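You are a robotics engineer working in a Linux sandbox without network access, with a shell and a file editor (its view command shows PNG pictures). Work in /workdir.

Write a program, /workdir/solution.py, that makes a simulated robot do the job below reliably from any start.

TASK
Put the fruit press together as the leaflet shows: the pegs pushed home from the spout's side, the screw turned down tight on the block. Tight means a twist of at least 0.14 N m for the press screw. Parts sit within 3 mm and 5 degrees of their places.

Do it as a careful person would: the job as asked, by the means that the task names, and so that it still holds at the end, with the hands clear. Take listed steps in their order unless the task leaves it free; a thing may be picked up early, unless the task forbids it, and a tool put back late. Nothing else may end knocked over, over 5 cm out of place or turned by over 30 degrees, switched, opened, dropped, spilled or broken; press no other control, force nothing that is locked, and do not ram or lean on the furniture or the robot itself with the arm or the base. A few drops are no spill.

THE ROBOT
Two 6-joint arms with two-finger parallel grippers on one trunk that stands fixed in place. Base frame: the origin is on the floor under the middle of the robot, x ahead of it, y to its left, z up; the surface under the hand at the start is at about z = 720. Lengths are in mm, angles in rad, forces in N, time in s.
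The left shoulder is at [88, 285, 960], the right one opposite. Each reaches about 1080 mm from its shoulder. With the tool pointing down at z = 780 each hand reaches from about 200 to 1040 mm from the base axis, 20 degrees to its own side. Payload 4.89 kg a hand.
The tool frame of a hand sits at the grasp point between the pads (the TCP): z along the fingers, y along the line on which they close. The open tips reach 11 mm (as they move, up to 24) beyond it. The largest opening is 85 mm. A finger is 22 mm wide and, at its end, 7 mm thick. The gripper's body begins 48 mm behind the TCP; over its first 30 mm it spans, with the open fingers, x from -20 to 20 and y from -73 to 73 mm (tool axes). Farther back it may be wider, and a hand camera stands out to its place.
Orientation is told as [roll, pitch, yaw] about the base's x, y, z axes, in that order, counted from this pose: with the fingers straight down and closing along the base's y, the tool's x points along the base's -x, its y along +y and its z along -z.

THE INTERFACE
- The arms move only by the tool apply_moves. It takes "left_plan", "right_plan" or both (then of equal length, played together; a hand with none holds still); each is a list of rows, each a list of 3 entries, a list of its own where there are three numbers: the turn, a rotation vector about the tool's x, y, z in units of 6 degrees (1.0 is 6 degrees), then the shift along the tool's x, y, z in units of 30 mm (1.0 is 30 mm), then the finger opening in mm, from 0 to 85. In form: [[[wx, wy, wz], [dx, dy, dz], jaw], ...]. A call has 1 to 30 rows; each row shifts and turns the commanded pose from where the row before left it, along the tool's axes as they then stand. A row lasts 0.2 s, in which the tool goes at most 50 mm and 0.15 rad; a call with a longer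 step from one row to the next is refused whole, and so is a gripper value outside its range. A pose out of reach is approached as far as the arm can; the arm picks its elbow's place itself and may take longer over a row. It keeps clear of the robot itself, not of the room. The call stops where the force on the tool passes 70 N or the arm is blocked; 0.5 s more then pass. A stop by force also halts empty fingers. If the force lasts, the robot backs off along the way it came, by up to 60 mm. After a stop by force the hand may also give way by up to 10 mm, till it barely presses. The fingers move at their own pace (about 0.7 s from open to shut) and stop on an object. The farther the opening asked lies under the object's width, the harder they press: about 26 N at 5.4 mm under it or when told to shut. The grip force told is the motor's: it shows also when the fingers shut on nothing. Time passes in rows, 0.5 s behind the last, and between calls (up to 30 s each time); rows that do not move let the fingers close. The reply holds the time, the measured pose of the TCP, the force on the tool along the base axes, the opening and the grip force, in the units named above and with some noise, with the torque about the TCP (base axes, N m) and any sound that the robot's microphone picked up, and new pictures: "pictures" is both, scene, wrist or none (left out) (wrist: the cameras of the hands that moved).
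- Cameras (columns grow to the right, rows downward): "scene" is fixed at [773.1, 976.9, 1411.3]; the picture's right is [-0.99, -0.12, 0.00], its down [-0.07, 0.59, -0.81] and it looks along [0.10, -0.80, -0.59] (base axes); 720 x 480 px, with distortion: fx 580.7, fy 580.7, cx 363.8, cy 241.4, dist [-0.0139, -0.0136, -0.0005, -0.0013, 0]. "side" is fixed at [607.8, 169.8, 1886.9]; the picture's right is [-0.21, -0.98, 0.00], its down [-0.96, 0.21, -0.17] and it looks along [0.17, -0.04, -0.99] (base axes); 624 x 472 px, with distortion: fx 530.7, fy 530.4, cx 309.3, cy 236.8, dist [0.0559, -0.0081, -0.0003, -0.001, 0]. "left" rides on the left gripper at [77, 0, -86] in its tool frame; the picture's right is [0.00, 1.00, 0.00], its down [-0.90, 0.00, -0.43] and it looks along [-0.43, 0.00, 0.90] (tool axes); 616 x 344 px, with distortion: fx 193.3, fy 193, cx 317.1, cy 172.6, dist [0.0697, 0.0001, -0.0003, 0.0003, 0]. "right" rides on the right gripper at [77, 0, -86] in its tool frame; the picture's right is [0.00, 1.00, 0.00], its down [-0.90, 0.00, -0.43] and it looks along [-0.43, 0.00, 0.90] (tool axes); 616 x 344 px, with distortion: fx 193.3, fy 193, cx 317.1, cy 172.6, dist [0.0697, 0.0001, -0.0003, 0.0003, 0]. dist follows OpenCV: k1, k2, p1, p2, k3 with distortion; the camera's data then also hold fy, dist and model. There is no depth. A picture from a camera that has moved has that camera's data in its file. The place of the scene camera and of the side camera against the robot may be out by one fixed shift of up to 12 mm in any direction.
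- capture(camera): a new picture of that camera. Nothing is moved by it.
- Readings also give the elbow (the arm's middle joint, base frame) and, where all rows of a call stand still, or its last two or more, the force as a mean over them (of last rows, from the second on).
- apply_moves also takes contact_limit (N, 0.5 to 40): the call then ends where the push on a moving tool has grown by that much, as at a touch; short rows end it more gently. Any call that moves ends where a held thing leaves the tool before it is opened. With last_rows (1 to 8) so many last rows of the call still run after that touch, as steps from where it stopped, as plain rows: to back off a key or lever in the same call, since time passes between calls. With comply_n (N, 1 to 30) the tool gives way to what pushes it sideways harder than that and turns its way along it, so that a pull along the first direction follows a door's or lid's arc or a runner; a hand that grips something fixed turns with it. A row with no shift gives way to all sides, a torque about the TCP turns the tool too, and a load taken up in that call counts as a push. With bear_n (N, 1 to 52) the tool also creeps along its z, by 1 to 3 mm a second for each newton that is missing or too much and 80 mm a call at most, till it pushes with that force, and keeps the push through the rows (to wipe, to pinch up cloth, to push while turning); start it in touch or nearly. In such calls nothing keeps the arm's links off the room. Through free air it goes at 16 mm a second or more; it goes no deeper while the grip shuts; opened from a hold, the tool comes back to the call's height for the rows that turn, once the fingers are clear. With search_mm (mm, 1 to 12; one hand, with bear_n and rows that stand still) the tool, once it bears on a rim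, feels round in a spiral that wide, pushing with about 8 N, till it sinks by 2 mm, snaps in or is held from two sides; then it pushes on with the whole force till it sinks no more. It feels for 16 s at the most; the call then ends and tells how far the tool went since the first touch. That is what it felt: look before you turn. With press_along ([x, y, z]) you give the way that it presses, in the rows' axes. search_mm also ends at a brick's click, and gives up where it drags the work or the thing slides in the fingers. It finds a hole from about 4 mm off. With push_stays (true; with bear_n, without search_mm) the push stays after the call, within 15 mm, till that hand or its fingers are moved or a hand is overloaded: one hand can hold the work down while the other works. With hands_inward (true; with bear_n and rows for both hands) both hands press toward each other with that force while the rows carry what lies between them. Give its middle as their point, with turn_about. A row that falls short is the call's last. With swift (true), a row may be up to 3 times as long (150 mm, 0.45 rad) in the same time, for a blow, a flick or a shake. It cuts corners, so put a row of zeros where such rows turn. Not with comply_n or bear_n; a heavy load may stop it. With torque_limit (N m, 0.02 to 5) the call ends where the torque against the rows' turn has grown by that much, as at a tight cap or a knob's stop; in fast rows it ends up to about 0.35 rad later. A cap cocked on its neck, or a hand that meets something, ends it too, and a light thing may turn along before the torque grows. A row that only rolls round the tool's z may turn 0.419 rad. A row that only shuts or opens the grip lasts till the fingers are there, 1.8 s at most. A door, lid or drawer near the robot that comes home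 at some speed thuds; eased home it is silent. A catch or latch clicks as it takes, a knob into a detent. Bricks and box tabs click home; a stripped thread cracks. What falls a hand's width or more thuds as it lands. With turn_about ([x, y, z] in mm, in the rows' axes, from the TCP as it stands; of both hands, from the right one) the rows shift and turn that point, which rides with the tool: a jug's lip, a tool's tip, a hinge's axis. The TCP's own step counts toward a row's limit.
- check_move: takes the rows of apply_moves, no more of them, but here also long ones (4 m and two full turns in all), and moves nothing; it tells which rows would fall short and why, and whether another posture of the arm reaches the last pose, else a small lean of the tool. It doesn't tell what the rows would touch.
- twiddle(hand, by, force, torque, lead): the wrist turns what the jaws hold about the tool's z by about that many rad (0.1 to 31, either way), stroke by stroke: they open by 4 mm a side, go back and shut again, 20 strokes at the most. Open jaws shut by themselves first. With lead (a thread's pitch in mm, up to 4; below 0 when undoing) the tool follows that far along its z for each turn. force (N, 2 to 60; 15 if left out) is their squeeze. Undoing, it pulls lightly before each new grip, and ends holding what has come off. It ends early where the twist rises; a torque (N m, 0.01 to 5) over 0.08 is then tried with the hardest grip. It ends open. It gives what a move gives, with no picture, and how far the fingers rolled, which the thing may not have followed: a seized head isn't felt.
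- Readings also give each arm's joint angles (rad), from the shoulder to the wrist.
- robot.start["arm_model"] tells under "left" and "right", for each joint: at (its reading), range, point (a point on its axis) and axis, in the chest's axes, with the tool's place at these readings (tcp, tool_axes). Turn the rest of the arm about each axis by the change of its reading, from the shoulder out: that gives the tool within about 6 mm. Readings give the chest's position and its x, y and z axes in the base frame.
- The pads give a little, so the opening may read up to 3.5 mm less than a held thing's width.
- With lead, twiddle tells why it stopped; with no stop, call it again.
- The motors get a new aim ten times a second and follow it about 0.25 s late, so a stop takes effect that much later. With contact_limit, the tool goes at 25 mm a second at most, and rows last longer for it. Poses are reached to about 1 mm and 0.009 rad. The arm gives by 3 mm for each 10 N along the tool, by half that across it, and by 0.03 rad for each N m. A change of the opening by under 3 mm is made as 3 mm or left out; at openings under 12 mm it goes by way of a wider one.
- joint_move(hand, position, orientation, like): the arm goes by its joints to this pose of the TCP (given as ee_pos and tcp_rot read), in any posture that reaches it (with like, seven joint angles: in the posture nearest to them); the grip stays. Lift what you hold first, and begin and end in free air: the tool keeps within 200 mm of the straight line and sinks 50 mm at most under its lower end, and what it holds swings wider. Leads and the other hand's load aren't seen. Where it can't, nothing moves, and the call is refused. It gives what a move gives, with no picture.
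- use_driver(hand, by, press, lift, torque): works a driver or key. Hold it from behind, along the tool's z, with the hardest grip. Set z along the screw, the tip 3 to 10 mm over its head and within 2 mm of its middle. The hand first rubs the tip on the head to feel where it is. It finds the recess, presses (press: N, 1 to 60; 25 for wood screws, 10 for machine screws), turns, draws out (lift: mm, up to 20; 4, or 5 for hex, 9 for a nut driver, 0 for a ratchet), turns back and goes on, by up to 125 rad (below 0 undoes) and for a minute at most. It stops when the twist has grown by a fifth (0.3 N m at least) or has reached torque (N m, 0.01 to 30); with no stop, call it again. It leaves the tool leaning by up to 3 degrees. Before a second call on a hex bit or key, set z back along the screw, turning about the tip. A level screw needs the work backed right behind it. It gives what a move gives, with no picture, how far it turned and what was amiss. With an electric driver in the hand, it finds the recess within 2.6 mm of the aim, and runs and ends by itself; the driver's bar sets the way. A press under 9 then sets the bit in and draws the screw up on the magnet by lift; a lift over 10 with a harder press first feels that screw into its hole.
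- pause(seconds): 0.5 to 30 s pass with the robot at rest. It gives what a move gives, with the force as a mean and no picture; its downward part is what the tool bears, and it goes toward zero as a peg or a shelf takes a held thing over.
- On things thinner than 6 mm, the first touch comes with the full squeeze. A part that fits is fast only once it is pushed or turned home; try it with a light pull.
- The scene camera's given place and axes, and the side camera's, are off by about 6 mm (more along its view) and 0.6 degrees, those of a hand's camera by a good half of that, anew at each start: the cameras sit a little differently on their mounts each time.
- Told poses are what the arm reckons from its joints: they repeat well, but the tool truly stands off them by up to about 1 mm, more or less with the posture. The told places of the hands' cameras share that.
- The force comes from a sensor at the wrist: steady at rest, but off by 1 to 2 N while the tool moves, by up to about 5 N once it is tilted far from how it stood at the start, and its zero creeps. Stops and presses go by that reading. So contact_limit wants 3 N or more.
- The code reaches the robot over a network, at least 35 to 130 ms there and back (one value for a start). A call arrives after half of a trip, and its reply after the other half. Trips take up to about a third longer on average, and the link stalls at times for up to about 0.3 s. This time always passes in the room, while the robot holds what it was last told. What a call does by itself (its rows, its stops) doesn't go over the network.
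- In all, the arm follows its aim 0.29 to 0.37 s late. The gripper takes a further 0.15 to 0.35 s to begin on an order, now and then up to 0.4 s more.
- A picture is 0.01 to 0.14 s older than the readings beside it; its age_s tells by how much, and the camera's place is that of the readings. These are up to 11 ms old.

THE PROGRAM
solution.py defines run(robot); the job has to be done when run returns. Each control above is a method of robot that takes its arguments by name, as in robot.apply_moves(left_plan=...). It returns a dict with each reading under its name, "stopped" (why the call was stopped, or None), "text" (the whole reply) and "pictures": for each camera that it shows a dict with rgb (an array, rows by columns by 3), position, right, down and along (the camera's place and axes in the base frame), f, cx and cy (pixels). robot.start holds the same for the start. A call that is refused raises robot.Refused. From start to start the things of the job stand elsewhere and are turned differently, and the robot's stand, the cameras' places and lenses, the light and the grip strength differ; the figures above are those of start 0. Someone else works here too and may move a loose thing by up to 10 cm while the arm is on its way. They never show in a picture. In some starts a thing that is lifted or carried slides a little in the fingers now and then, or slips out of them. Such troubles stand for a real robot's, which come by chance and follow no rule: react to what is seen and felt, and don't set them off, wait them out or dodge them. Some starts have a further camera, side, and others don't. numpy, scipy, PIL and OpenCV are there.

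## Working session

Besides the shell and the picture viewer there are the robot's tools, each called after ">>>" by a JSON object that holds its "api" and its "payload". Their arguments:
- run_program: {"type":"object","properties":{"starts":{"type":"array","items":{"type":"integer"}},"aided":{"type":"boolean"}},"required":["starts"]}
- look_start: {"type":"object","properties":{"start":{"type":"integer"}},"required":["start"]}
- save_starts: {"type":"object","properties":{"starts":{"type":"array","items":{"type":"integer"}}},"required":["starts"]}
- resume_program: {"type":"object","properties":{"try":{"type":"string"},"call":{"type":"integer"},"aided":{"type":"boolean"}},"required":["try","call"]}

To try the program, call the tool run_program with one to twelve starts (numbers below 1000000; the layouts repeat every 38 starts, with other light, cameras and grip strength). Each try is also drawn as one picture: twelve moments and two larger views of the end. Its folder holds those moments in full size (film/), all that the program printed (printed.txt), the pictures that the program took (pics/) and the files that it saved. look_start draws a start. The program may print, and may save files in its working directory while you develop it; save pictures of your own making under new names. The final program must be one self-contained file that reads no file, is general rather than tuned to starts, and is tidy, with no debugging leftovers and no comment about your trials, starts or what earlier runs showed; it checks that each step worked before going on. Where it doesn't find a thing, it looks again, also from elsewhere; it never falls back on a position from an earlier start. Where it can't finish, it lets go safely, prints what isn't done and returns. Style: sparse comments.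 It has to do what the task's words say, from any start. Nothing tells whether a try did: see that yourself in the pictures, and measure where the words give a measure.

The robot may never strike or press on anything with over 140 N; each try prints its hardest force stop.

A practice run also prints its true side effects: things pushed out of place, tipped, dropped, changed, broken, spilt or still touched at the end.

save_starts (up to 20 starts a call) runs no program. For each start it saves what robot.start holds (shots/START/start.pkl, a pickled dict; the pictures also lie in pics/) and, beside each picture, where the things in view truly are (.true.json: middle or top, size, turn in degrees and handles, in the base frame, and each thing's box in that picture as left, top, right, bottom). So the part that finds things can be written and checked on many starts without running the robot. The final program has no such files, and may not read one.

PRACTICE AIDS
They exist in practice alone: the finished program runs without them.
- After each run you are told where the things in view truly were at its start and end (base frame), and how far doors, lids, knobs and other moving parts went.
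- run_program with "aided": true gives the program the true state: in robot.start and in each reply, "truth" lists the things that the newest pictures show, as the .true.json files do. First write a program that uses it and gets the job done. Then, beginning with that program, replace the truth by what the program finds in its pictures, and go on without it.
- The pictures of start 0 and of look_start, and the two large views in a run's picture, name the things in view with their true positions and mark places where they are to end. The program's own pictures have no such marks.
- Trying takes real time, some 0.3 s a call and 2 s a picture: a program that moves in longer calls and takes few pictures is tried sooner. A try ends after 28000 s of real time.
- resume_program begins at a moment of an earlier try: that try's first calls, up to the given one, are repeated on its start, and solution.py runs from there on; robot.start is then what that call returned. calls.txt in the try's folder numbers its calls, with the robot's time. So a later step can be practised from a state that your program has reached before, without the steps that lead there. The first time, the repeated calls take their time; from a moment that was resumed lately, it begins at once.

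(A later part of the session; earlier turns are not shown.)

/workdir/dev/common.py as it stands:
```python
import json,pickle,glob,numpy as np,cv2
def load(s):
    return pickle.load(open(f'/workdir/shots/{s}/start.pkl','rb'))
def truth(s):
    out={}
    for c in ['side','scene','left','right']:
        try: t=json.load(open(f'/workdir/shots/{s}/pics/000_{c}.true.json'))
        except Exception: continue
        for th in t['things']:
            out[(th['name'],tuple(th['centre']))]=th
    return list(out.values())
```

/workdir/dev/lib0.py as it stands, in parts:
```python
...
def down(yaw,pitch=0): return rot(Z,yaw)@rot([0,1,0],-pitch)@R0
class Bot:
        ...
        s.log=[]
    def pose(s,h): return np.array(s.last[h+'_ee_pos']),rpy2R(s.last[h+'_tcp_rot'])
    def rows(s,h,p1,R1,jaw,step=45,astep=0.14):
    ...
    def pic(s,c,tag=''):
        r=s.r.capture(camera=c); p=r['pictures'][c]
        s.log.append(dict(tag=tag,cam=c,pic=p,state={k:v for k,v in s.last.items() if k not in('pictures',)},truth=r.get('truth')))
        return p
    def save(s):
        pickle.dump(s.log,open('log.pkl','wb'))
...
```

>>> {"api": "run_program", "payload": {"starts": [0], "aided": true}}

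```text
start 0: the program ran to its end; ended at 38 s after 32 calls; force stops 0; side effects: none; picture: runs/005_start0/film.png
truly, at the start (base frame, mm): press base middle [935.0, 116.0, 764.0], turned 82.0 degrees; press post middle [856.0, 340.0, 738.0], turned -92.0 degrees; press post middle [842.0, 402.0, 738.0], turned -95.0 degrees; press peg middle [752.0, 249.0, 728.0], turned -86.0 degrees; press peg middle [690.0, 175.0, 728.0], turned -121.0 degrees; press peg middle [734.0, 111.0, 728.0], turned -83.0 degrees; press peg middle [723.0, 29.0, 728.0], turned -102.0 degrees; slatted basket middle [766.0, -67.0, 760.0], turned -1.0 degrees; pressing block middle [691.0, -226.0, 743.0], turned -65.0 degrees; press beam middle [949.0, 480.0, 739.0], turned 4.0 degrees; press screw middle [932.0, -184.0, 737.0], turned -34.0 degrees; screw block middle [790.0, -190.0, 740.0], turned -90.0 degrees
truly, at the end (base frame, mm): press base middle [898.0, 115.0, 764.0], turned -116.0 degrees; press post middle [856.0, 340.0, 738.0], turned -92.0 degrees; press post middle [842.0, 402.0, 738.0], turned -95.0 degrees; press peg middle [752.0, 249.0, 728.0], turned -86.0 degrees; press peg middle [690.0, 175.0, 728.0], turned -121.0 degrees; press peg middle [734.0, 111.0, 728.0], turned -83.0 degrees; press peg middle [723.0, 29.0, 728.0], turned -102.0 degrees; slatted basket middle [766.0, -67.0, 760.0], turned -1.0 degrees; pressing block middle [691.0, -226.0, 743.0], turned -65.0 degrees; press beam middle [949.0, 480.0, 739.0], turned 4.0 degrees; press screw middle [932.0, -184.0, 737.0], turned -34.0 degrees; screw block middle [790.0, -190.0, 740.0], turned -90.0 degrees
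, 'yaw': 82.0, 'tilt': 0, 'foot_top_z': [720.0, 809.0]}]
left t 18.1 p [935.3 168.8 824.8] err [-0.4  1.4 -0.2] [ 1.   -0.26 -0.48] F [-0.2, -0.2, -8.2] T [0.39, -0.07, 0.01] w 4.0 23.1 None
[{'name': 'press base', 'centre': [928.0, 120.0, 776.0], 'size': [250.0, 163.0, 89.0], 'yaw': 75.0, 'tilt': 2, 'foot_top_z': [726.0, 826.0]}]
left t 19.8 p [936.6 167.4 852.1] err [ 0.9 -0.   2.1] [-0.37  0.28 -0.02] F [-0.4, 0.1, -7.7] T [0.35, -0.12, -0.01] w 4.0 23.4 None
[{'name': 'press base', 'centre': [930.0, 117.0, 805.0], 'size': [250.0, 163.0, 89.0], 'yaw': 75.0, 'tilt': 1, 'foot_top_z': [758.0, 852.0]}]
left t 21.3 p [934.5 168.  888.1] err [ -1.2   0.6 -11.9] [-0.43 -0.17  0.04] F [-0.2, 0.6, -7.7] T [0.29, -0.08, 0.01] w 4.0 23.1 None
left t 23.1 p [869.2 165.  899.8] err [-0.3  0.8 -0.2] [-0.09  0.52  0.12] F [0.7, 0.2, -8.3] T [0.36, 0.18, 0.02] w 4.0 23.3 None
left t 24.6 p [848.3 147.7 899.7] err [-0.1 -0.6 -0.3] [-0.25 -0.31 -0.49] F [-0.1, -0.4, -7.8] T [0.3, 0.29, 0.04] w 4.0 23.1 None
left t 26.3 p [837.7 124.  899.8] err [-0.4 -0.  -0.2] [ 0.14  0.15 -0.12] F [0.2, 0.4, -7.9] T [0.0, 0.4, 0.02] w 4.0 23.0 None
left t 27.9 p [841.5  97.9 900.5] err [0.2 0.1 0.5] [-0.12 -0.17  0.07] F [-0.1, -0.3, -7.5] T [-0.11, 0.34, 0.01] w 4.0 23.2 None
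left t 29.5 p [857.5  76.6 900.4] err [ 0.3 -0.1  0.4] [ 0.07 -0.2   0.09] F [-0.1, 0.1, -8.0] T [-0.31, 0.21, 0.02] w 4.0 23.3 None
left t 31.3 p [873.1  70.7 900.4] err [-8.4  4.3  0.4] [  0.21   0.13 -11.17] F [-0.6, 0.3, -7.1] T [-0.4, 0.03, 0.01] w 4.0 23.0 None
[{'name': 'press base', 'centre': [890.0, 120.0, 852.0], 'size': [250.0, 163.0, 89.0], 'yaw': -116.0, 'tilt': 1, 'foot_top_z': [805.0, 899.0]}]
left t 33.0 p [881.2  66.4 819.8] err [-0.3 -0.  -0.2] [0. 0. 0.] F [0.1, -0.2, -7.2] T [-0.32, 0.14, 0.0] w 4.0 23.6 None
left t 34.6 p [881.7  65.4 811.2] err [ 0.2 -1.  11.2] [ 0.4  -0.26 -0.06] F [-1.5, 0.0, -5.4] T [-0.2, -0.08, 0.04] w 4.0 23.0 stopped in row 1 (left hand): the force on the tool changed by as much as was asked; the commanded pose now lies on the row's line, as far along as the tool got
left t 36.8 p [881.8  66.6 811.3] err [0.1 1.2 0.1] [-0.54  0.01 -0.  ] F [0.0, 0.1, -0.4] T [-0.02, -0.01, 0.01] w 29.9 0.1 None
left t 38.0 p [881.4  66.1 899.6] err [-0.1 -0.3 -0.4] [-0.02 -0.05 -0.  ] F [-0.3, -0.3, -1.4] T [0.04, -0.02, 0.01] w 29.9 0.0 None
[{'name': 'press base', 'centre': [898.0, 115.0, 764.0], 'size': [250.0, 163.0, 89.0], 'yaw': -116.0, 'tilt': 0, 'foot_top_z': [720.0, 809.0]}]
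```

```bash
cd /workdir; mkdir -p src; cat > src/a_geom.py <<'E'
"""Assembles the fruit press: posts, lower pegs, basket, block, beam, upper pegs, screw."""
import itertools

import cv2
import numpy as np
from scipy import ndimage
from scipy.spatial.transform import Rotation

X, Y, Z = np.eye(3)
DOWN = np.diag([-1.0, 1.0, -1.0])
HANDS = ("left", "right")
rad = np.radians
norm = np.linalg.norm


def unit(v):
    v = np.asarray(v, float)
    return v / np.maximum(norm(v, axis=-1, keepdims=True), 1e-12)


def turn(vector):
    return cv2.Rodrigues(np.asarray(vector, float))[0]


def rotvec(R):
    return Rotation.from_matrix(R).as_rotvec()


def frame(p=(0, 0, 0), R=None):
    T = np.eye(4)
    T[:3, 3] = p
    if R is not None:
        T[:3, :3] = R
    return T


def spin(axis, angle):
    return frame(R=turn(axis * angle))


def flat(x, y, z, yaw):
    return frame((x, y, z), turn(Z * yaw))


def inv(T):
    return frame(-T[:3, :3].T @ T[:3, 3], T[:3, :3].T)


def apply(T, points):
    return np.asarray(points, float) @ T[:3, :3].T + T[:3, 3]


def shifted(T, d):
    return frame(d) @ T


def heading(v):
    return np.arctan2(v[1], v[0])


def wrap(angle):
    return (angle + np.pi) % (2 * np.pi) - np.pi


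def angle_between(a, b):
    return np.arccos(np.clip(unit(a) @ unit(b), -1, 1))


def gap(A, B):
    """Distance and angle between two poses."""
    return norm(A[:3, 3] - B[:3, 3]), norm(rotvec(A[:3, :3].T @ B[:3, :3]))


def blend(A, B, s):
    w = rotvec(A[:3, :3].T @ B[:3, :3])
    return frame(A[:3, 3] * (1 - s) + B[:3, 3] * s, A[:3, :3] @ turn(w * s))


# ---------------------------------------------------------------- solids

TABLE, WOOD, RED, METAL, BROWN, HOLE, OTHER = range(7)


def line_points(a, b, step):
    a, b = np.asarray(a, float), np.asarray(b, float)
    n = max(1, int(round(norm(b - a) / step)))
    s = (np.arange(n)[:, None] + 0.5) / n
    return a + s * (b - a), np.tile(unit(b - a), (n, 1))


def slab(o, d, lo, hi):
    d = np.where(np.abs(d) < 1e-9, 1e-9, d)
    a, b = (lo - o) / d, (hi - o) / d
    return np.minimum(a, b), np.maximum(a, b)


class Box:
    def __init__(self, x, y, z, stuff=WOOD, traced=True):
        self.lo, self.hi = np.sort(np.array([x, y, z], float), axis=1).T
        self.stuff, self.traced = stuff, traced

    def hit(self, o, d):
        near, far = slab(o, d, self.lo, self.hi)
        t = near.max(1)
        return np.where((t < far.min(1)) & (t > 0), t, np.inf), near.argmax(1)

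    def distance(self, P):
        q = np.maximum(self.lo - P, P - self.hi)
        return norm(np.maximum(q, 0), axis=-1) + np.minimum(q.max(-1), 0)

    def edges(self, eye, step):
        for k in range(3):
            i, j = (k + 1) % 3, (k + 2) % 3
            if self.hi[k] - self.lo[k] < 2 and self.stuff == HOLE:
                continue
            for u, v in itertools.product((self.lo[i], self.hi[i]), (self.lo[j], self.hi[j])):
                a, b = self.lo.copy(), self.hi.copy()
                a[i] = b[i] = u
                a[j] = b[j] = v
                yield line_points(a, b, step)


class Rod:
    """A cylinder or tube along one axis of its part."""

    def __init__(self, axis, span, r, stuff=WOOD, at=(0, 0, 0), bore=0.0, traced=True):
        self.k, self.across = axis, [(axis + 1) % 3, (axis + 2) % 3]
        self.span, self.r, self.bore = sorted(span), r, bore
        self.at, self.stuff, self.traced = np.array(at, float), stuff, traced

    def hit(self, o, d):
        o2, d2 = (o - self.at)[self.across], d[:, self.across]
        a, b = np.maximum((d2 * d2).sum(1), 1e-12), d2 @ o2

        def within(r):
            disc = b * b - a * (o2 @ o2 - r * r)
            root = np.sqrt(np.maximum(disc, 0))
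            return np.where(disc > 0, (-b - root) / a, np.inf), (root - b) / a

        near, far = slab(o[self.k], d[:, self.k], *self.span)
        enter, leave = within(self.r)
        t, face = np.maximum(near, enter), (enter > near).astype(int)
        if self.bore:
            enter, out = within(self.bore)
            hollow = (t > enter) & (t < out)
            t, face = np.where(hollow, out, t), np.where(hollow, 2, face)
        return np.where((t < np.minimum(far, leave)) & (t > 0), t, np.inf), face

    def distance(self, P):
        r = norm((P - self.at)[..., self.across], axis=-1)
        a = np.maximum(r - self.r, self.bore - r) if self.bore else r - self.r
        b = np.maximum(self.span[0] - P[..., self.k], P[..., self.k] - self.span[1])
        return np.hypot(np.maximum(a, 0), np.maximum(b, 0)) + np.minimum(np.maximum(a, b), 0)

    def edges(self, eye, step):
        axis, (u, v) = np.eye(3)[self.k], np.eye(3)[self.across]
        for r in filter(None, (self.r, self.bore)):
            n = max(12, int(2 * np.pi * round(r) / step))
            a = np.arange(n)[:, None] * 2 * np.pi / n
            for s in self.span:
                yield self.at + axis * s + r * (np.cos(a) * u + np.sin(a) * v), np.cos(a) * v - np.sin(a) * u
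        if eye is not None and self.stuff != HOLE:
            e = (eye - self.at)[self.across]
            if norm(e) > self.r:
                for side in (-1, 1):
                    a = heading(e) + side * np.arccos(self.r / norm(e))
                    p = self.at + self.r * (np.cos(a) * u + np.sin(a) * v)
                    yield line_points(p + axis * self.span[0], p + axis * self.span[1], step)
E
cat > dev/param.py <<'E'
from a_geom import *
D=dict(foot_x=47,foot_w=11,foot_l=75,foot_h=16,sill_l=125,sill_w=24,sill_top=54,mx=90,ma=9.5,mb=11,hole_z=35,hole_r=5,
 disc_r=53,disc_top=62,pan_r=53,pan_in=50,pan_top=89,pan_floor=65,sp_r=5,sp_l=88,sp_z=68,
 pa=13,pb=18,p1=38,p2=175,pl=230,ta=8.5,tb=11,ph1=19,ph2=207,ph_r=5,
 bl=125,bw=24,bh=30,nut_r=18,nut_top=38,nut_in=7,bmx=90,bma=9.5,bmb=11,
 head_l=32,head_r=8.3,shaft_r=4.3,peg_l=83,tip_r=3,
 bk_r=42,bk_in=36,bk_h=80,h1a=8,h1b=17,h2a=58,h2b=67,hoop_r=43,pulp=55,
 bd_r=34.5,bd_h=10,bn_r=16,bn_h=46,cap_r=15,
 st=35,st_h=40,st_r=7,
 sc_tip=22,sc_r0=5.5,sc_r=6.3,sc_hub=92,hub_r=11,sc_knob=100,knob_r=27,sc_l=118)
class A:
    def __init__(s,d): s.__dict__.update(d)
def pm(v,c=0): return (c-v,c+v)
def shapes(d):
    d=A(d); S={}
    s=[Box(pm(d.sill_l),pm(d.sill_w),(d.foot_h,d.sill_top)),Rod(2,(d.sill_top,d.disc_top),d.disc_r),
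       Rod(2,(d.disc_top,d.pan_top),d.pan_r,METAL,bore=d.pan_in),Rod(2,(d.disc_top,d.pan_floor),d.pan_in,METAL),
       Rod(1,(d.pan_r-1,d.sp_l),d.sp_r,METAL,at=(0,0,d.sp_z))]
    for k in(-1,1):
        s+=[Box(pm(d.foot_w,k*d.foot_x),pm(d.foot_l),(0,d.foot_h)),Box(pm(d.ma,k*d.mx),pm(d.mb),(d.sill_top-1,d.sill_top+.05),HOLE),
            Rod(1,pm(d.sill_w+.05),d.hole_r,HOLE,at=(k*d.mx,0,d.hole_z))]
    S['base']=s
    S['post']=[Box(pm(d.pa),pm(d.pb),(d.p1,d.p2)),Box(pm(d.ta),pm(d.tb),(4,d.p1)),Box(pm(d.ta),pm(d.tb),(d.p2,d.pl-4)),
        Box(pm(d.ta-2),pm(d.tb-2),(0,4)),Box(pm(d.ta-2),pm(d.tb-2),(d.pl-4,d.pl)),
        Rod(1,pm(d.tb+.05),d.ph_r,HOLE,at=(0,0,d.ph1)),Rod(1,pm(d.tb+.05),d.ph_r,HOLE,at=(0,0,d.ph2))]
    S['beam']=[Box(pm(d.bl),pm(d.bw),(0,d.bh)),Rod(2,(d.bh,d.nut_top),d.nut_r,RED),Rod(2,(d.nut_top-1,d.nut_top+.05),d.nut_in,HOLE)]+[Box(pm(d.bma,k*d.bmx),pm(d.bmb),(d.bh-1,d.bh+.05),HOLE) for k in(-1,1)]
    S['peg']=[Rod(0,(-d.head_l,0),d.head_r,BROWN),Rod(0,(0,d.peg_l-d.head_l-7),d.shaft_r,BROWN),Rod(0,(d.peg_l-d.head_l-7,d.peg_l-d.head_l),d.tip_r,BROWN)]
    S['basket']=[Rod(2,(0,d.bk_h),d.bk_r,bore=d.bk_in),Rod(2,(0,d.pulp),d.bk_in),Rod(2,(d.h1a,d.h1b),d.hoop_r,RED,bore=d.bk_r-.5),Rod(2,(d.h2a,d.h2b),d.hoop_r,RED,bore=d.bk_r-.5)]
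    S['block']=[Rod(2,(0,d.bd_h),d.bd_r),Rod(2,(d.bd_h,d.bn_h-1),d.bn_r),Rod(2,(d.bn_h-1,d.bn_h),d.cap_r,METAL)]
    S['stand']=[Box(pm(d.st),pm(d.st),(0,d.st_h)),Rod(2,(d.st_h-1,d.st_h+.05),d.st_r,HOLE)]
    S['screw']=[Rod(2,(0,d.sc_tip),d.sc_r0,METAL),Rod(2,(d.sc_tip,d.sc_hub),d.sc_r,METAL),Rod(2,(d.sc_hub,d.sc_knob),d.hub_r,RED),Rod(2,(d.sc_knob,d.sc_l),d.knob_r,RED)]
    return S
def truth_pose(t):
    n=t['name'];c=np.array(t['centre']);y=rad(t['yaw'])
    if n=='press base': T=flat(*c[:2],720,y+np.pi); return 'base',T@frame((0,-6.5,0))
    if n=='press beam': return 'beam',flat(*c[:2],720,y)
    if n=='press post': return 'post',flat(c[0],c[1],738,y)@spin(X,-np.pi/2)@frame((0,0,-115))
    if n=='press peg': return 'peg',flat(c[0],c[1],728,y+np.pi/2)@frame((-9.5,0,0))
    if n=='slatted basket': return 'basket',flat(*c[:2],720,y)
    if n=='pressing block': return 'block',flat(*c[:2],720,y)
    if n=='screw block': return 'stand',flat(*c[:2],720,y)
    if n=='press screw': return 'screw',flat(c[0],c[1],737,y+np.pi/2)@spin(Y,-rad(80))@frame((0,0,-59))
E
cat > dev/vis0.py <<'E'
import sys; sys.path[:0]=['/workdir/src','/workdir/dev']
from param import *
import pickle
def pose_of(st,h): return frame(st[h+'_ee_pos'],Rotation.from_euler('xyz',st[h+'_tcp_rot']).as_matrix()@DOWN)
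class View:
    def __init__(s,pic,hand,tool):
        s.rgb=pic['rgb'];s.hand=hand;s.tool=tool
        R=np.array([pic['right'],pic['down'],pic['along']]).T
        u,_,vt=np.linalg.svd(R); s.told=frame(pic['position'],u@vt); s.T=s.told.copy()
        s.f=np.array([pic['f'],pic.get('fy',pic['f'])]);s.c=np.array([pic['cx'],pic['cy']]);s.k=np.array(pic.get('dist',[0]*5),float)
        s.K=np.array([[s.f[0],0,s.c[0]],[0,s.f[1],s.c[1]],[0,0,1]])
        s.im=cv2.GaussianBlur(s.rgb.astype(np.float32),(0,0),0.6)
    def project(s,P,T=None):
        C=apply(inv(s.T if T is None else T),P); z=np.maximum(C[...,2],1e-3); x,y=C[...,0]/z,C[...,1]/z
        r2=np.minimum(x*x+y*y,6); k1,k2,p1,p2,k3=s.k; g=1+r2*(k1+r2*(k2+r2*k3))
        return np.stack([x*g+2*p1*x*y+p2*(r2+2*x*x),y*g+p1*(r2+2*y*y)+2*p2*x*y],-1)*s.f+s.c
def cast(things,eye,d):
    t=np.full(len(d),np.inf);stuff=np.zeros(len(d),int);face=np.full(len(d),-1)
    for n,(S,T) in enumerate(things):
        o=apply(inv(T),eye);e=d@T[:3,:3]
        for m,s in enumerate(S):
            u,f=s.hit(o,e);k=u<t
            t[k]=u[k];stuff[k]=s.stuff;face[k]=(n*50+m)*4+f[k]
    return t,stuff,face
def samples(S,eye,step):
    E=[e for s in S if s.traced for e in s.edges(eye,step)]
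    return np.vstack([e[0] for e in E]),np.vstack([e[1] for e in E])
def draw(v,things,sc=3,box=None):
    im=cv2.resize(v.rgb[:,:,::-1],None,fx=sc,fy=sc,interpolation=cv2.INTER_CUBIC)
    eye=v.T[:3,3]
    for S,T in things:
        P,_=samples(S,apply(inv(T),eye),2.5);W=apply(T,P);r=norm(W-eye,axis=1)
        t,_,_=cast(things,eye,(W-eye)/r[:,None]);k=(t>r-1)&(apply(inv(v.T),W)[:,2]>10)
        for u in v.project(W[k]):
            if np.abs(u).max()<2000: cv2.circle(im,tuple(np.round((u+.5)*sc-.5).astype(int).tolist()),1,(0,255,0),-1)
    return im
def load_log(f):
    L=pickle.load(open(f,'rb'))
    return L,[View(e['pic'],e['cam'],pose_of(e['state'],e['cam']) if e['cam'] in HANDS else None) for e in L]
E
python3 - <<'E'
import sys; sys.path[:0]=['/workdir/dev']
from vis0 import *
from common import truth
L,V=load_log('runs/004_start5/log.pkl')
S=shapes(D); things=[(S[n],T) for n,T in map(truth_pose,truth(5))]
ims=[draw(V[i],things,2)[60:560,300:950] for i in (4,11,17,21,29,32)]
cv2.imwrite('dev/v/a.png',np.vstack([np.hstack(ims[:3]),np.hstack(ims[3:])]))
for i in (4,11,17,29,32): print((inv(V[i].tool)@V[i].T).round(4)[:3])
E
```

```text
[[-1.10000e-03 -9.02500e-01 -4.30700e-01  7.62073e+01]
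 [ 1.00000e+00 -1.20000e-03 -1.00000e-04  1.20000e-01]
 [-4.00000e-04 -4.30700e-01  9.02500e-01 -8.52012e+01]]
[[-3.00000e-04 -9.03300e-01 -4.29100e-01  7.56237e+01]
 [ 1.00000e+00 -0.00000e+00 -6.00000e-04 -9.50000e-03]
 [ 6.00000e-04 -4.29100e-01  9.03300e-01 -8.52547e+01]]
[[-5.00000e-04 -9.03300e-01 -4.29100e-01  7.56407e+01]
 [ 1.00000e+00 -3.00000e-04 -6.00000e-04 -1.53200e-01]
 [ 4.00000e-04 -4.29100e-01  9.03300e-01 -8.50654e+01]]
[[-3.00000e-04 -9.02800e-01 -4.30200e-01  7.71642e+01]
 [ 1.00000e+00  3.00000e-04 -1.30000e-03 -9.57000e-02]
 [ 1.30000e-03 -4.30200e-01  9.02800e-01 -8.68857e+01]]
[[-2.00000e-03 -9.03000e-01 -4.29600e-01  7.71823e+01]
 [ 1.00000e+00 -1.00000e-03 -2.40000e-03  6.64800e-01]
 [ 1.80000e-03 -4.29600e-01  9.03000e-01 -8.70458e+01]]
```

View /workdir/dev/v/a.png

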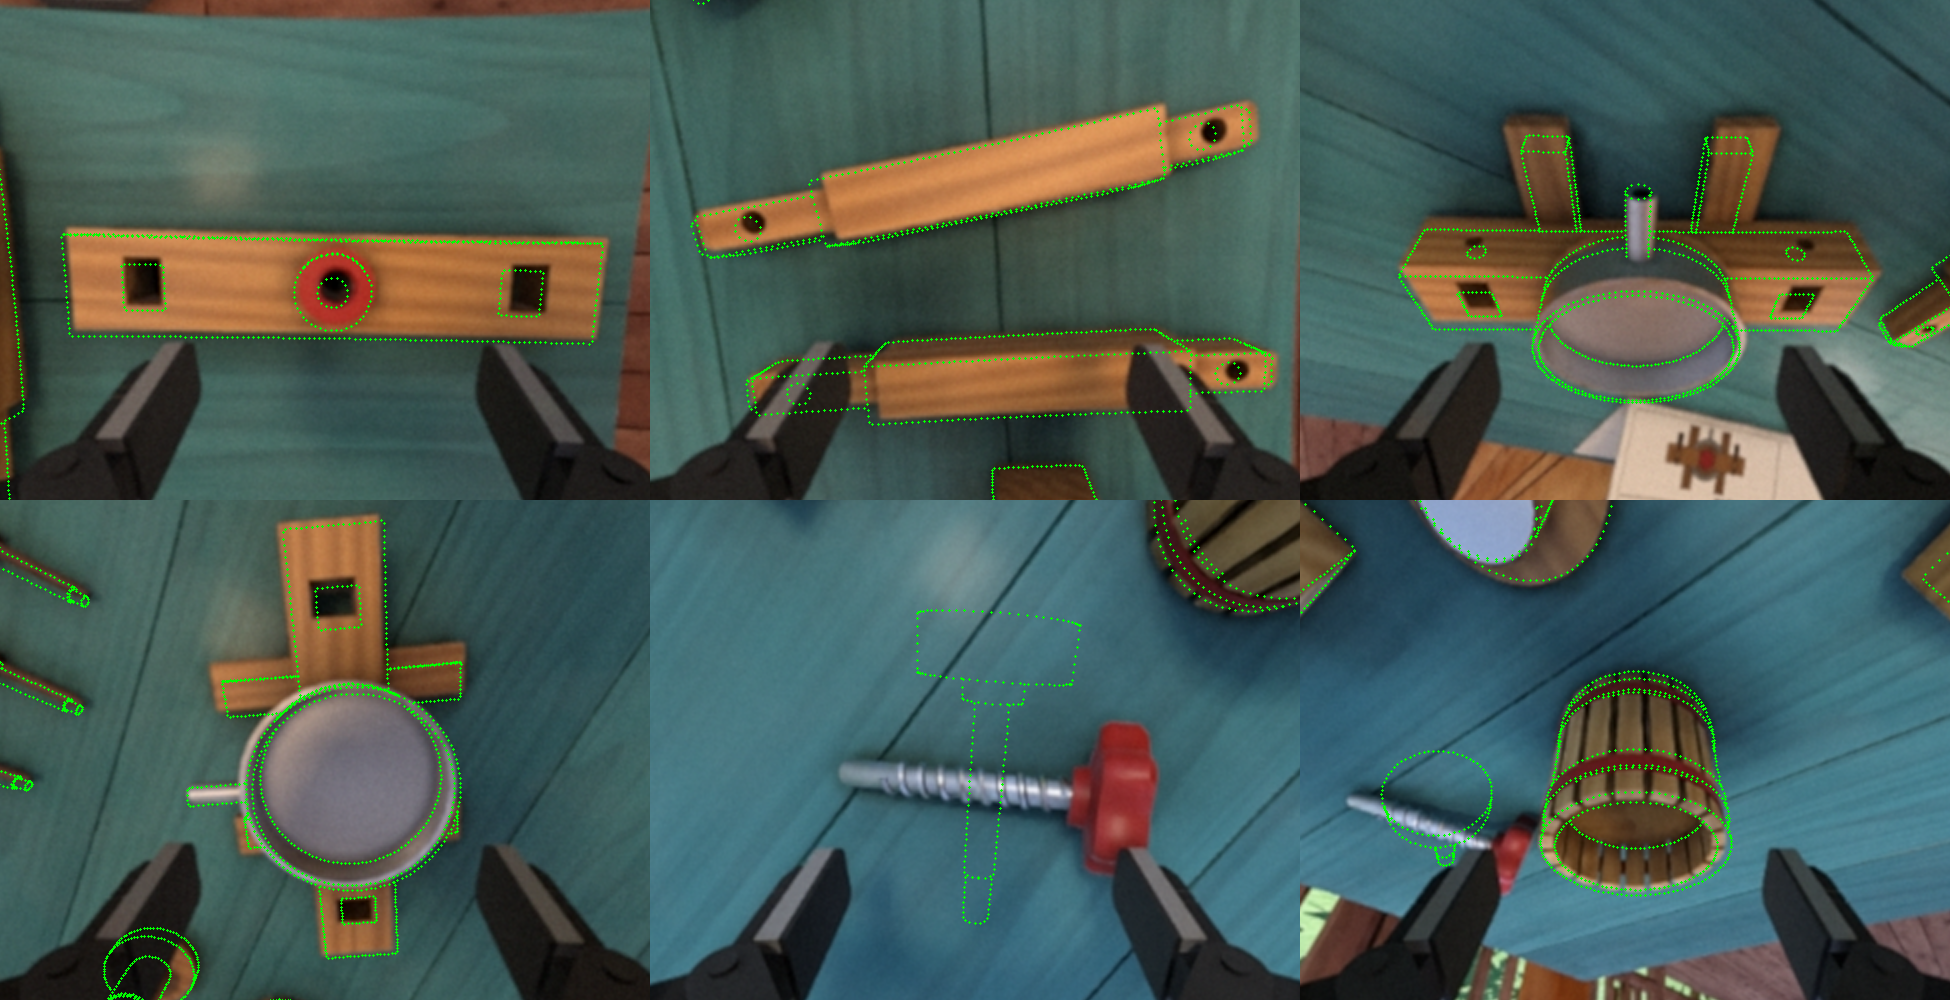

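```bash
cd /workdir; sed -i "s/flat(c\[0\],c\[1\],737,y+np.pi\/2)@spin(Y,-rad(80))/flat(c[0],c[1],737,y)@spin(Y,-rad(80))/; s/foot_x=47,foot_w=11,foot_l=75/foot_x=51,foot_w=14,foot_l=78/; s/hole_z=35/hole_z=32/; s/p2=175/p2=170/; s/ph1=19/ph1=17/; s/pan_top=89,pan_floor=65/pan_top=88,pan_floor=66/;s/pan_r=53,pan_in=50/pan_r=55,pan_in=52/" dev/param.py
cat >> dev/vis0.py <<'E'
def tip_reach(w): return np.sqrt(57.5**2-(w/2-5.5)**2)-33
def finger_hulls(w):
    t=tip_reach(w);h=w/2;out=[]
    for s in(-1,1):
        for pts in ([(11,h,t),(11,h+7.5,t),(11,h,t-38),(11,h+9,t-38)],
                    [(14,h+7,t-24),(14,h+16,t-30),(14,h+32,t-57),(14,h+2,t-57),(14,h+2,t-38)],
                    [(20,h+2,t-48),(20,h+14,t-48),(20,8,-84),(20,20,-90)],
                    [(14,h+32,t-55),(14,h+20,t-55),(14,66,-75),(14,30,-90)]):
            out.append(np.array([(k*x,s*y,z) for x,y,z in pts for k in(-1,1)]))
    out.append(np.array([(k*20,s*37,z) for k in(-1,1) for s in(-1,1) for z in(-68,-90)]))
    return out
def hand_mask(v,w,grow=4):
    m=np.zeros(v.rgb.shape[:2],np.uint8)
    for H in finger_hulls(w):
        cv2.fillConvexPoly(m,cv2.convexHull(np.round(v.project(apply(v.tool,H))).astype(np.int32)),1)
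    return cv2.dilate(m,cv2.getStructuringElement(cv2.MORPH_ELLIPSE,(2*grow+1,)*2))>0
def sample(im,uv):
    sh=uv.shape[:-1]
    out=np.stack([ndimage.map_coordinates(im[...,c],[uv[...,1].ravel(),uv[...,0].ravel()],order=1,mode='nearest') for c in range(im.shape[2])],-1)
    return out.reshape(*sh,-1)
def rays(v,uv):
    x=cv2.undistortPoints(np.ascontiguousarray(uv,float).reshape(-1,1,2),v.K,v.k).reshape(-1,2)
    return unit(np.c_[x,np.ones(len(x))])@v.T[:3,:3].T
E
cat > dev/ba.py <<'E'
import sys; sys.path[:0]=['/workdir/dev']
from vis0 import *
from common import truth
import json
def match(v,things,n,reach,step=3):
    S,T=things[n];eye=v.T[:3,3]
    P,D=samples(S,apply(inv(T),eye),step);W=apply(T,P);r=norm(W-eye,axis=1)
    uv=v.project(W);h,w=v.rgb.shape[:2]
    k=(uv[:,0]>8)&(uv[:,0]<w-9)&(uv[:,1]>8)&(uv[:,1]<h-9)&(apply(inv(v.T),W)[:,2]>20)&(r<330)
    idx=np.where(k)[0]
    if len(idx)<5: return None
    idx=idx[~v.mask[uv[idx,1].astype(int),uv[idx,0].astype(int)]]
    if len(idx)<5: return None
    W,uv,r=W[idx],uv[idx],r[idx]
    tg=v.project(W+D[idx]@T[:3,:3].T*.5)-uv; ok=norm(tg,axis=1)*r/v.f[0]>.12;tg=unit(tg);nr=tg[:,::-1]*[1,-1]
    t,_,_=cast(things,eye,(W-eye)/r[:,None]);ok&=t>r-1.
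    side=[]
    for o in(-.15,.15,-2,2):
        side.append(cast(things,eye,rays(v,uv+nr*o)))
    a,b=side[0][1],side[1][1]
    ok&=(side[0][2]!=side[1][2])&(side[2][1]==a)&(side[3][1]==b)
    s=np.arange(-reach-.5,reach+.51,.5)
    g=sum(sample(v.im,uv[:,None]+nr[:,None]*s[None,:,None]+tg[:,None]*q) for q in(-1.2,0,1.2))/3
    g=g[:,2:]-g[:,:-2];s=s[1:-1]
    # expected direction
    d=np.zeros((len(a),3));weak=a==b
    warm=np.isin(np.arange(7),[WOOD,RED,BROWN])
    col=np.array([(60,110,115),(185,125,70),(165,40,35),(165,165,180),(95,55,42),(35,22,12),(0,0,0)],float)
    d=unit(col[b]-col[a])
    tw=((a==TABLE)&warm[b])|((b==TABLE)&warm[a]);d[tw]=np.where((a[tw]==TABLE)[:,None],1,-1)*unit([1,-.55,-.45])
    e=np.einsum('nsc,nc->ns',g,d);e[weak]=norm(g[weak],axis=2)
    j=np.argmax(e[:,1:-1]*np.exp(-.5*(s[1:-1]/reach)**2),1)+1;i=np.arange(len(j))
    for _ in range(2):
        j=np.clip(j+np.where(e[i,j+1]>e[i,j],1,np.where(e[i,j-1]>e[i,j],-1,0)),1,len(s)-2)
    l,c,rr=e[i,j-1],e[i,j],e[i,j+1]
    ok&=(c>=l)&(c>=rr)&(c>4)
    off=s[j]+.25*(l-rr)/np.minimum(l-2*c+rr,-1e-6)
    wt=np.minimum(c/12,1)*np.where(weak,.4,1)
    return dict(idx=idx[ok],uv=(uv+nr*off[:,None])[ok],nr=nr[ok],wt=wt[ok],off=off[ok],a=a[ok],b=b[ok])
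def bump(x): return frame(x[:3],turn(x[3:]/100))
def run(logs,fixed=(),its=(6,5,4,3,3,2,2,2,1.5,1.5),D0=None,viewsig=.5):
    keys=[k for k in D if k not in fixed];d=dict(D0 or D)
    sets=[]
    for f,s in logs:
        L,V=load_log(f);V=[v for v,e in zip(V,L) if e['tag']!='leaf']
        for v in V: v.mask=hand_mask(v,85);v.x=np.zeros(6)
        sets.append(dict(V=V,parts=[list(truth_pose(t)) for t in truth(s)],cam={h:np.zeros(6) for h in HANDS}))
    for it,reach in enumerate(its):
        S=shapes(d);col={};
        def C(key,n):
            if key not in col: col[key]=sum(len(c) for c in col.values())+np.arange(n)
            return col[key]
        rows=[]
        Sd={k:shapes({**d,k:d[k]+1e-3}) for k in keys} if it>1 else {}
        for si,st in enumerate(sets):
            things=[(S[n],T) for n,T in st['parts']]
            for vi,v in enumerate(st['V']):
                v.T=v.told@bump(st['cam'][v.hand]+v.x)
                for n,(name,T) in enumerate(st['parts']):
                    m=match(v,things,n,reach)
                    if m is None or len(m['idx'])<8: continue
                    eye=apply(inv(T),v.T[:3,3]);P0=samples(S[name],eye,3)[0];P=P0[m['idx']]
                    res=lambda P,T,Tc:((v.project(apply(T,P),Tc)-m['uv'])*m['nr']).sum(1)
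                    r=res(P,T,v.T);J=[];cs=[]
                    for k in range(6):
                        J.append((res(P,T,v.T@bump(np.eye(6)[k]*.01))-r)/.01)
                    J+=J;cs+=list(C(('cam',si,v.hand),6))+list(C(('view',si,vi),6))
                    dofs=range(6) if name in('screw','peg') else (0,1,5)
                    for k in dofs:
                        c=frame(T[:3,3]);J.append((res(P,c@bump(np.eye(6)[k]*.01)@inv(c)@T,v.T)-r)/.01)
                    cs+=list(C(('part',si,n),len(dofs)))
                    J.append((res(P,shifted(T,Z*.01),v.T)-r)/.01);cs+=list(C(('z',si),1))
                    for k in Sd:
                        if k not in USES[name]: continue
                        P1=samples(Sd[k][name],eye,3)[0]
                        if P1.shape==P0.shape:
                            J.append((res(P1[m['idx']],T,v.T)-r)/1e-3);cs+=list(C(('dim',k),1))
                    w=m['wt']/(1+(r/max(reach*.25,.5))**2)
                    rows.append((np.array(J).T,cs,r,w))
        N=sum(len(c) for c in col.values());H=np.zeros((N,N));g=np.zeros(N)
        for J,cs,r,w in rows:
            H[np.ix_(cs,cs)]+=J.T@(J*w[:,None]);g[cs]+=J.T@(w*r)
        for key,c in col.items():
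            if key[0]=='view':
                p=np.array([1/viewsig**2]*3+[1/(viewsig*.3)**2]*3)*3;H[c,c]+=p;g[c]+=p*sets[key[1]]['V'][key[2]].x
            else: H[c,c]+=.3
        x=-np.linalg.solve(H,g)
        for key,c in col.items():
            if key[0]=='dim': d[key[1]]+=float(np.clip(x[c][0],-3,3))
            elif key[0]=='cam': sets[key[1]]['cam'][key[2]]+=x[c]
            elif key[0]=='view': sets[key[1]]['V'][key[2]].x+=x[c]
            elif key[0]=='z':
                for p in sets[key[1]]['parts']: p[1]=shifted(p[1],Z*x[c][0])
            else:
                p=sets[key[1]]['parts'][key[2]];u=np.zeros(6);u[[0,1,5] if len(c)==3 else slice(None)]=x[c];cc=frame(p[1][:3,3]);p[1]=cc@bump(u)@inv(cc)@p[1]
        r=np.concatenate([q[2] for q in rows]);print(it,len(r),np.median(np.abs(r)).round(3),flush=True)
    for st in sets:
        for v in st['V']: v.T=v.told@bump(st['cam'][v.hand]+v.x)
        print({h:c.round(2) for h,c in st['cam'].items()},'view sd',np.std([v.x for v in st['V']],0).round(2))
        for n,T in st['parts']: print(n,T[:3,3].round(1),(T[2,:3]).round(3),end='; ')
        print()
    print({k:round(v,1) for k,v in d.items()})
    return d,sets
USES={n:set() for n in shapes(D)}
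for k in D:
    a,b=shapes(D),shapes({**D,k:D[k]+1e-3})
    for n in a:
        e=np.array([300,200,400.]);p,q=samples(a[n],e,3)[0],samples(b[n],e,3)[0]
        if p.shape!=q.shape or np.abs(p-q).max()>1e-6: USES[n].add(k)
if __name__=='__main__':
    d,sets=run([('runs/004_start5/log.pkl',5),('runs/003_start0/log.pkl',0)],fixed=('pl','sc_l','peg_l'))
    json.dump(d,open('dev/dims.json','w'))
    S=shapes(d);st=sets[0];things=[(S[n],T) for n,T in st['parts']]
    ims=[]
    for i in (7,13,17,25,28,19):
        v=st['V'][i];im=draw(v,things,2)
        m=cv2.resize(hand_mask(v,85,0).astype(np.uint8),None,fx=2,fy=2);cv2.drawContours(im,cv2.findContours(m,cv2.RETR_LIST,cv2.CHAIN_APPROX_NONE)[0],-1,(0,0,255),1)
        ims.append(im[80:560,300:900])
    cv2.imwrite('dev/v/a.png',np.vstack([np.hstack(ims[:3]),np.hstack(ims[3:])]))
E
time python3 dev/ba.py
```

```text
0 30076 2.239
1 30829 0.997
2 30505 0.695
3 30658 0.383
4 31314 0.304
5 30315 0.252
6 30533 0.237
7 30530 0.228
8 29417 0.212
9 29560 0.211
{'left': array([-0.25,  2.11,  0.09, -0.13, -0.58, -0.64]), 'right': array([ 0.74,  0.7 , -3.66, -0.17,  0.34, -0.01])} view sd [0.15 0.11 0.15 0.03 0.03 0.02]
base [857.6  38.1 720.5] [0. 0. 1.]; post [609.8 225.2 738.5] [ 0. -1.  0.]; post [597.9 327.  738.5] [ 0. -1.  0.]; peg [620.9 142.8 728.9] [0.006 0.    1.   ]; peg [627.5  67.5 728.9] [-0.001 -0.     1.   ]; peg [637.8   2.8 728.6] [ 0.008 -0.     1.   ]; peg [618.8 -67.6 729. ] [-0.002  0.     1.   ]; basket [ 913.3 -218.3  720.5] [0. 0. 1.]; block [ 788.8 -183.6  720.5] [0. 0. 1.]; beam [700.9 510.  720.5] [0. 0. 1.]; screw [ 849.5 -402.   726.4] [ 0.984 -0.002  0.178]; stand [ 739.8 -290.4  720.5] [0. 0. 1.]; 
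{'left': array([ 2.97, -1.41, -2.82, -0.14, -0.11, -0.1 ]), 'right': array([-3.24, -2.  , -0.6 , -0.1 ,  0.17,  0.08])} view sd [0.09 0.06 0.06 0.02 0.02 0.02]
base [933.6 116.5 720.6] [0. 0. 1.]; post [740.  344.3 738.6] [ 0. -1.  0.]; post [727.1 413.2 738.6] [ 0. -1.  0.]; peg [740.4 248.7 729.2] [0.003 0.    1.   ]; peg [680.7 180.3 728.5] [0.005 0.    1.   ]; peg [722.4 110.4 728.9] [ 0.002 -0.     1.   ]; peg [712.5  30.8 729. ] [-0.003  0.     1.   ]; basket [765.5 -67.  720.6] [0. 0. 1.]; block [ 690.  -226.8  720.6] [0. 0. 1.]; beam [948.7 480.2 720.6] [0. 0. 1.]; screw [ 979.5 -217.4  728.3] [0.988 0.    0.157]; stand [ 788.7 -190.5  720.6] [0. 0. 1.]; 
{'foot_x': 52.2, 'foot_w': 14.6, 'foot_l': 79.6, 'foot_h': 14.3, 'sill_l': 125.0, 'sill_w': 24.0, 'sill_top': 54.4, 'mx': 92.2, 'ma': 8.5, 'mb': 11.5, 'hole_z': 35.0, 'hole_r': 4.4, 'disc_r': 51.9, 'disc_top': 64.8, 'pan_r': 53.7, 'pan_in': 50.8, 'pan_top': 88.8, 'pan_floor': 65.8, 'sp_r': 5.6, 'sp_l': 83.0, 'sp_z': 70.9, 'pa': 12.9, 'pb': 17.4, 'p1': 37.3, 'p2': 171.7, 'pl': 230, 'ta': 8.1, 'tb': 11.0, 'ph1': 17.1, 'ph2': 206.2, 'ph_r': 4.6, 'bl': 125.0, 'bw': 24.1, 'bh': 29.6, 'nut_r': 17.9, 'nut_top': 37.5, 'nut_in': 7.6, 'bmx': 92.1, 'bma': 8.5, 'bmb': 11.5, 'head_l': 31.8, 'head_r': 8.7, 'shaft_r': 3.8, 'peg_l': 83, 'tip_r': 2.4, 'bk_r': 42.2, 'bk_in': 36.1, 'bk_h': 79.2, 'h1a': 9.5, 'h1b': 17.9, 'h2a': 60.6, 'h2b': 69.1, 'hoop_r': 43.1, 'pulp': 54.1, 'bd_r': 34.5, 'bd_h': 11.6, 'bn_r': 17.0, 'bn_h': 46.1, 'cap_r': 15.0, 'st': 35.0, 'st_h': 39.6, 'st_r': 8.3, 'sc_tip': 24.4, 'sc_r0': 5.2, 'sc_r': 5.3, 'sc_hub': 94.3, 'hub_r': 10.7, 'sc_knob': 102.4, 'knob_r': 26.1, 'sc_l': 118}
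real	1m3.597s
user	1m2.749s
sys	0m0.210s
```

View /workdir/dev/v/a.png

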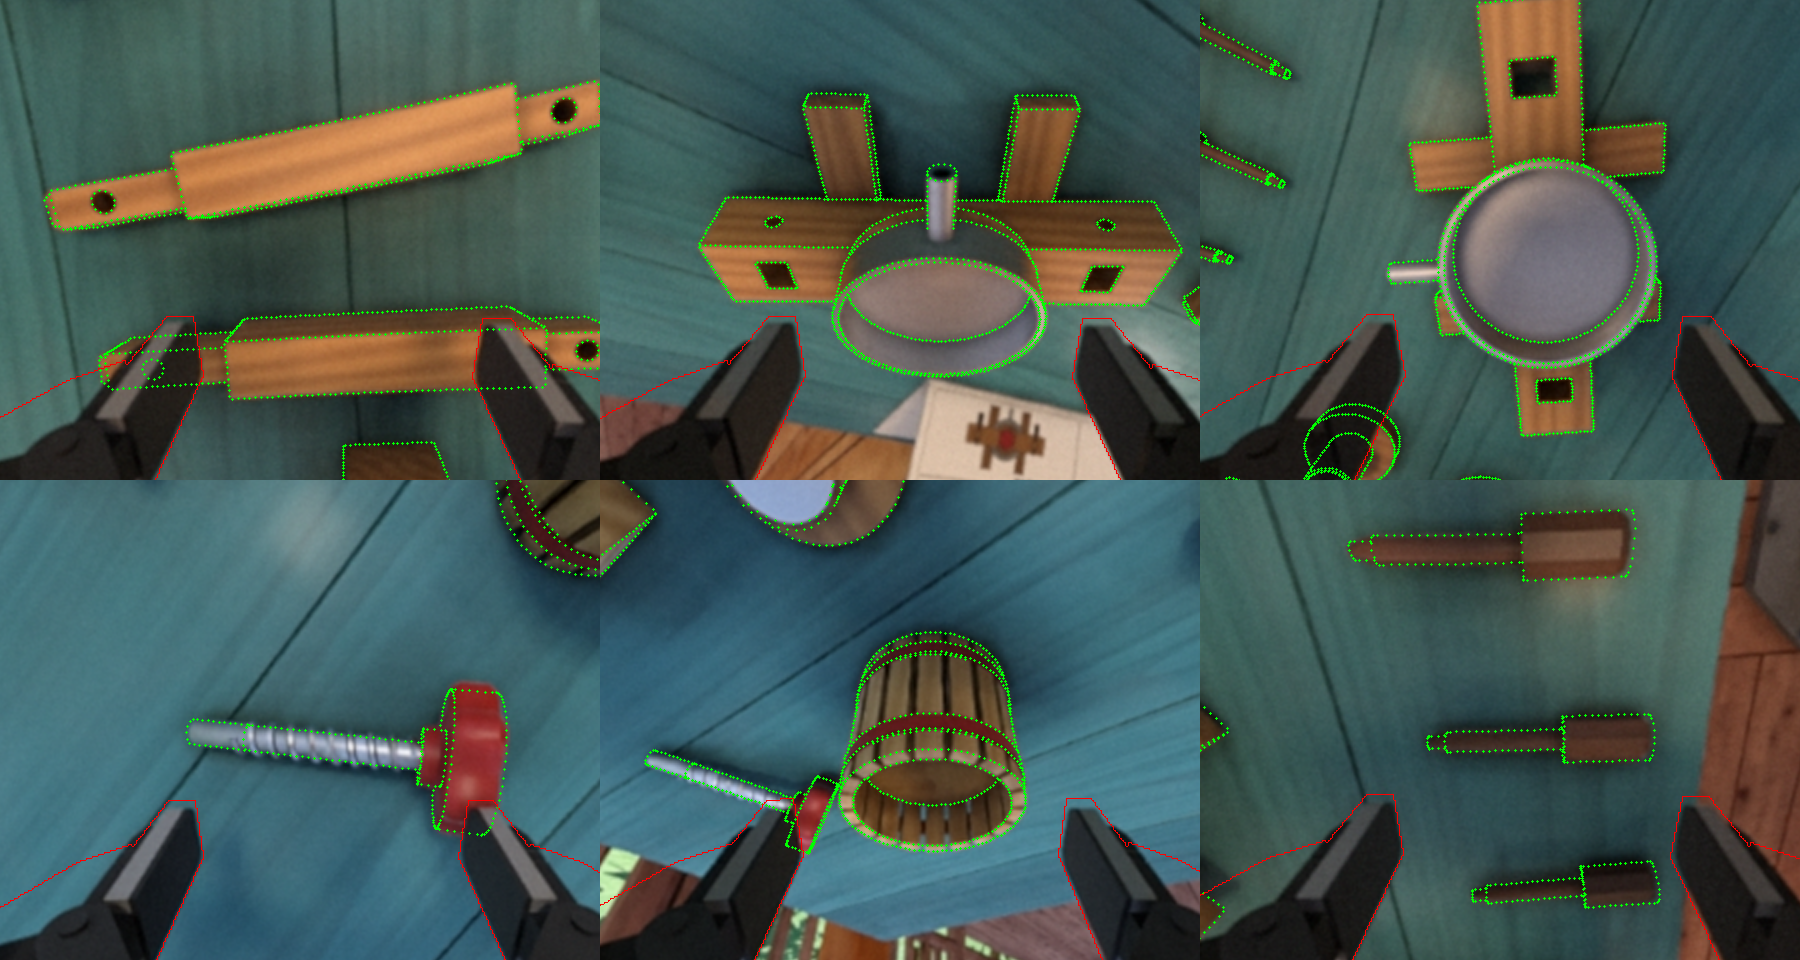

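```bash
cd /workdir; cat > dev/e4.py <<'E'
def run(robot):
    b=Bot(robot)
    h='left'
    def show(tag,r):
        b.last=r; p,R=b.pose(h)
        print(tag,r['t'],(p-C[0]).round(1),np.degrees(Rot.from_matrix(R@C[1].T).as_rotvec()).round(2),r[h+'_force'],r[h+'_width'],r['stopped'])
    C=list(b.pose(h))
    def mv(p,R,jaw=85,step=45,hold=0,**kw):
        p=np.array(p,float)
        w=Rot.from_matrix(C[1].T@R).as_rotvec()
        n=int(max(1,np.ceil(np.linalg.norm(p-C[0])/step),np.ceil(np.linalg.norm(w)/.14)))
        out=[];Q=C[1]
        for i in range(n):
            out.append([list(w/n/np.radians(6)),list(Q.T@(p-C[0])/n/30),float(jaw)])
            Q=Q@Rot.from_rotvec(w/n).as_matrix()
        C[:]=p,R
        out+=[[[0,0,0],[0,0,0],float(jaw)]]*hold
        show('mv',robot.apply_moves(left_plan=out,pictures='none',**kw))
    mv([750,300,900],down(0))
    for i in range(3): show('pause',robot.pause(seconds=0.5))
    mv([750,300,900],down(0))
    for d in ([.3,0,0],[.6,0,0],[1,0,0],[1,.5,0],[1,1,0],[0,0,0],[0,0,-.5],[0,0,-1],[0,0,0]):
        mv(np.array([750,300,900])+d,down(0))
    mv([750,100,900],down(-1.57,1.0))
    for i in range(2): show('pause',robot.pause(seconds=0.5))
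    for d in ([.3,0,0],[1,0,0],[1,1,0],[0,0,0],[0,0,-1],[0,0,-20]):
        mv(np.array([750,100,900])+d,down(-1.57,1.0))
    print(b.last['text'])
    mv([700,300,900],down(0),hold=2)
    print(robot.check_move(left_plan=[[[0,0,0],[-10,0,0],85]]))
    print(robot.check_move(left_plan=[[[0,0,0],[-1,0,0],85]]))
    mv([1050,300,900],down(0)); print(b.last['text'])
    C[:]=b.pose(h)
    mv([700,300,900],down(0),hold=2)
    mv([800,650,780],down(0),hold=2)
    mv([800,650,735],down(0),jaw=0,contact_limit=4); print(b.last['text'])
    show('pause',robot.pause(seconds=0.5))
    C[:]=b.pose(h)
    mv([800,650,780],down(0),jaw=0,hold=2)
    mv([800,650,735],down(0),jaw=0,step=1.6,contact_limit=4)
    C[:]=b.pose(h)
    mv([800,650,780],down(0),jaw=0,hold=2)
    for w in (0,17,34,50):
        mv([800,650,780],down(0),jaw=w); b.pic('left','jaw%d'%w)
    mv([800,450,900],down(0),jaw=0,hold=2)
    mv([800,450,900],down(-1.57),jaw=0,hold=2)
    b.pic('side','hand');b.pic('scene','hand')
    b.save()
E
cat dev/lib0.py dev/e4.py > solution.py
```

```text
(no output)
```

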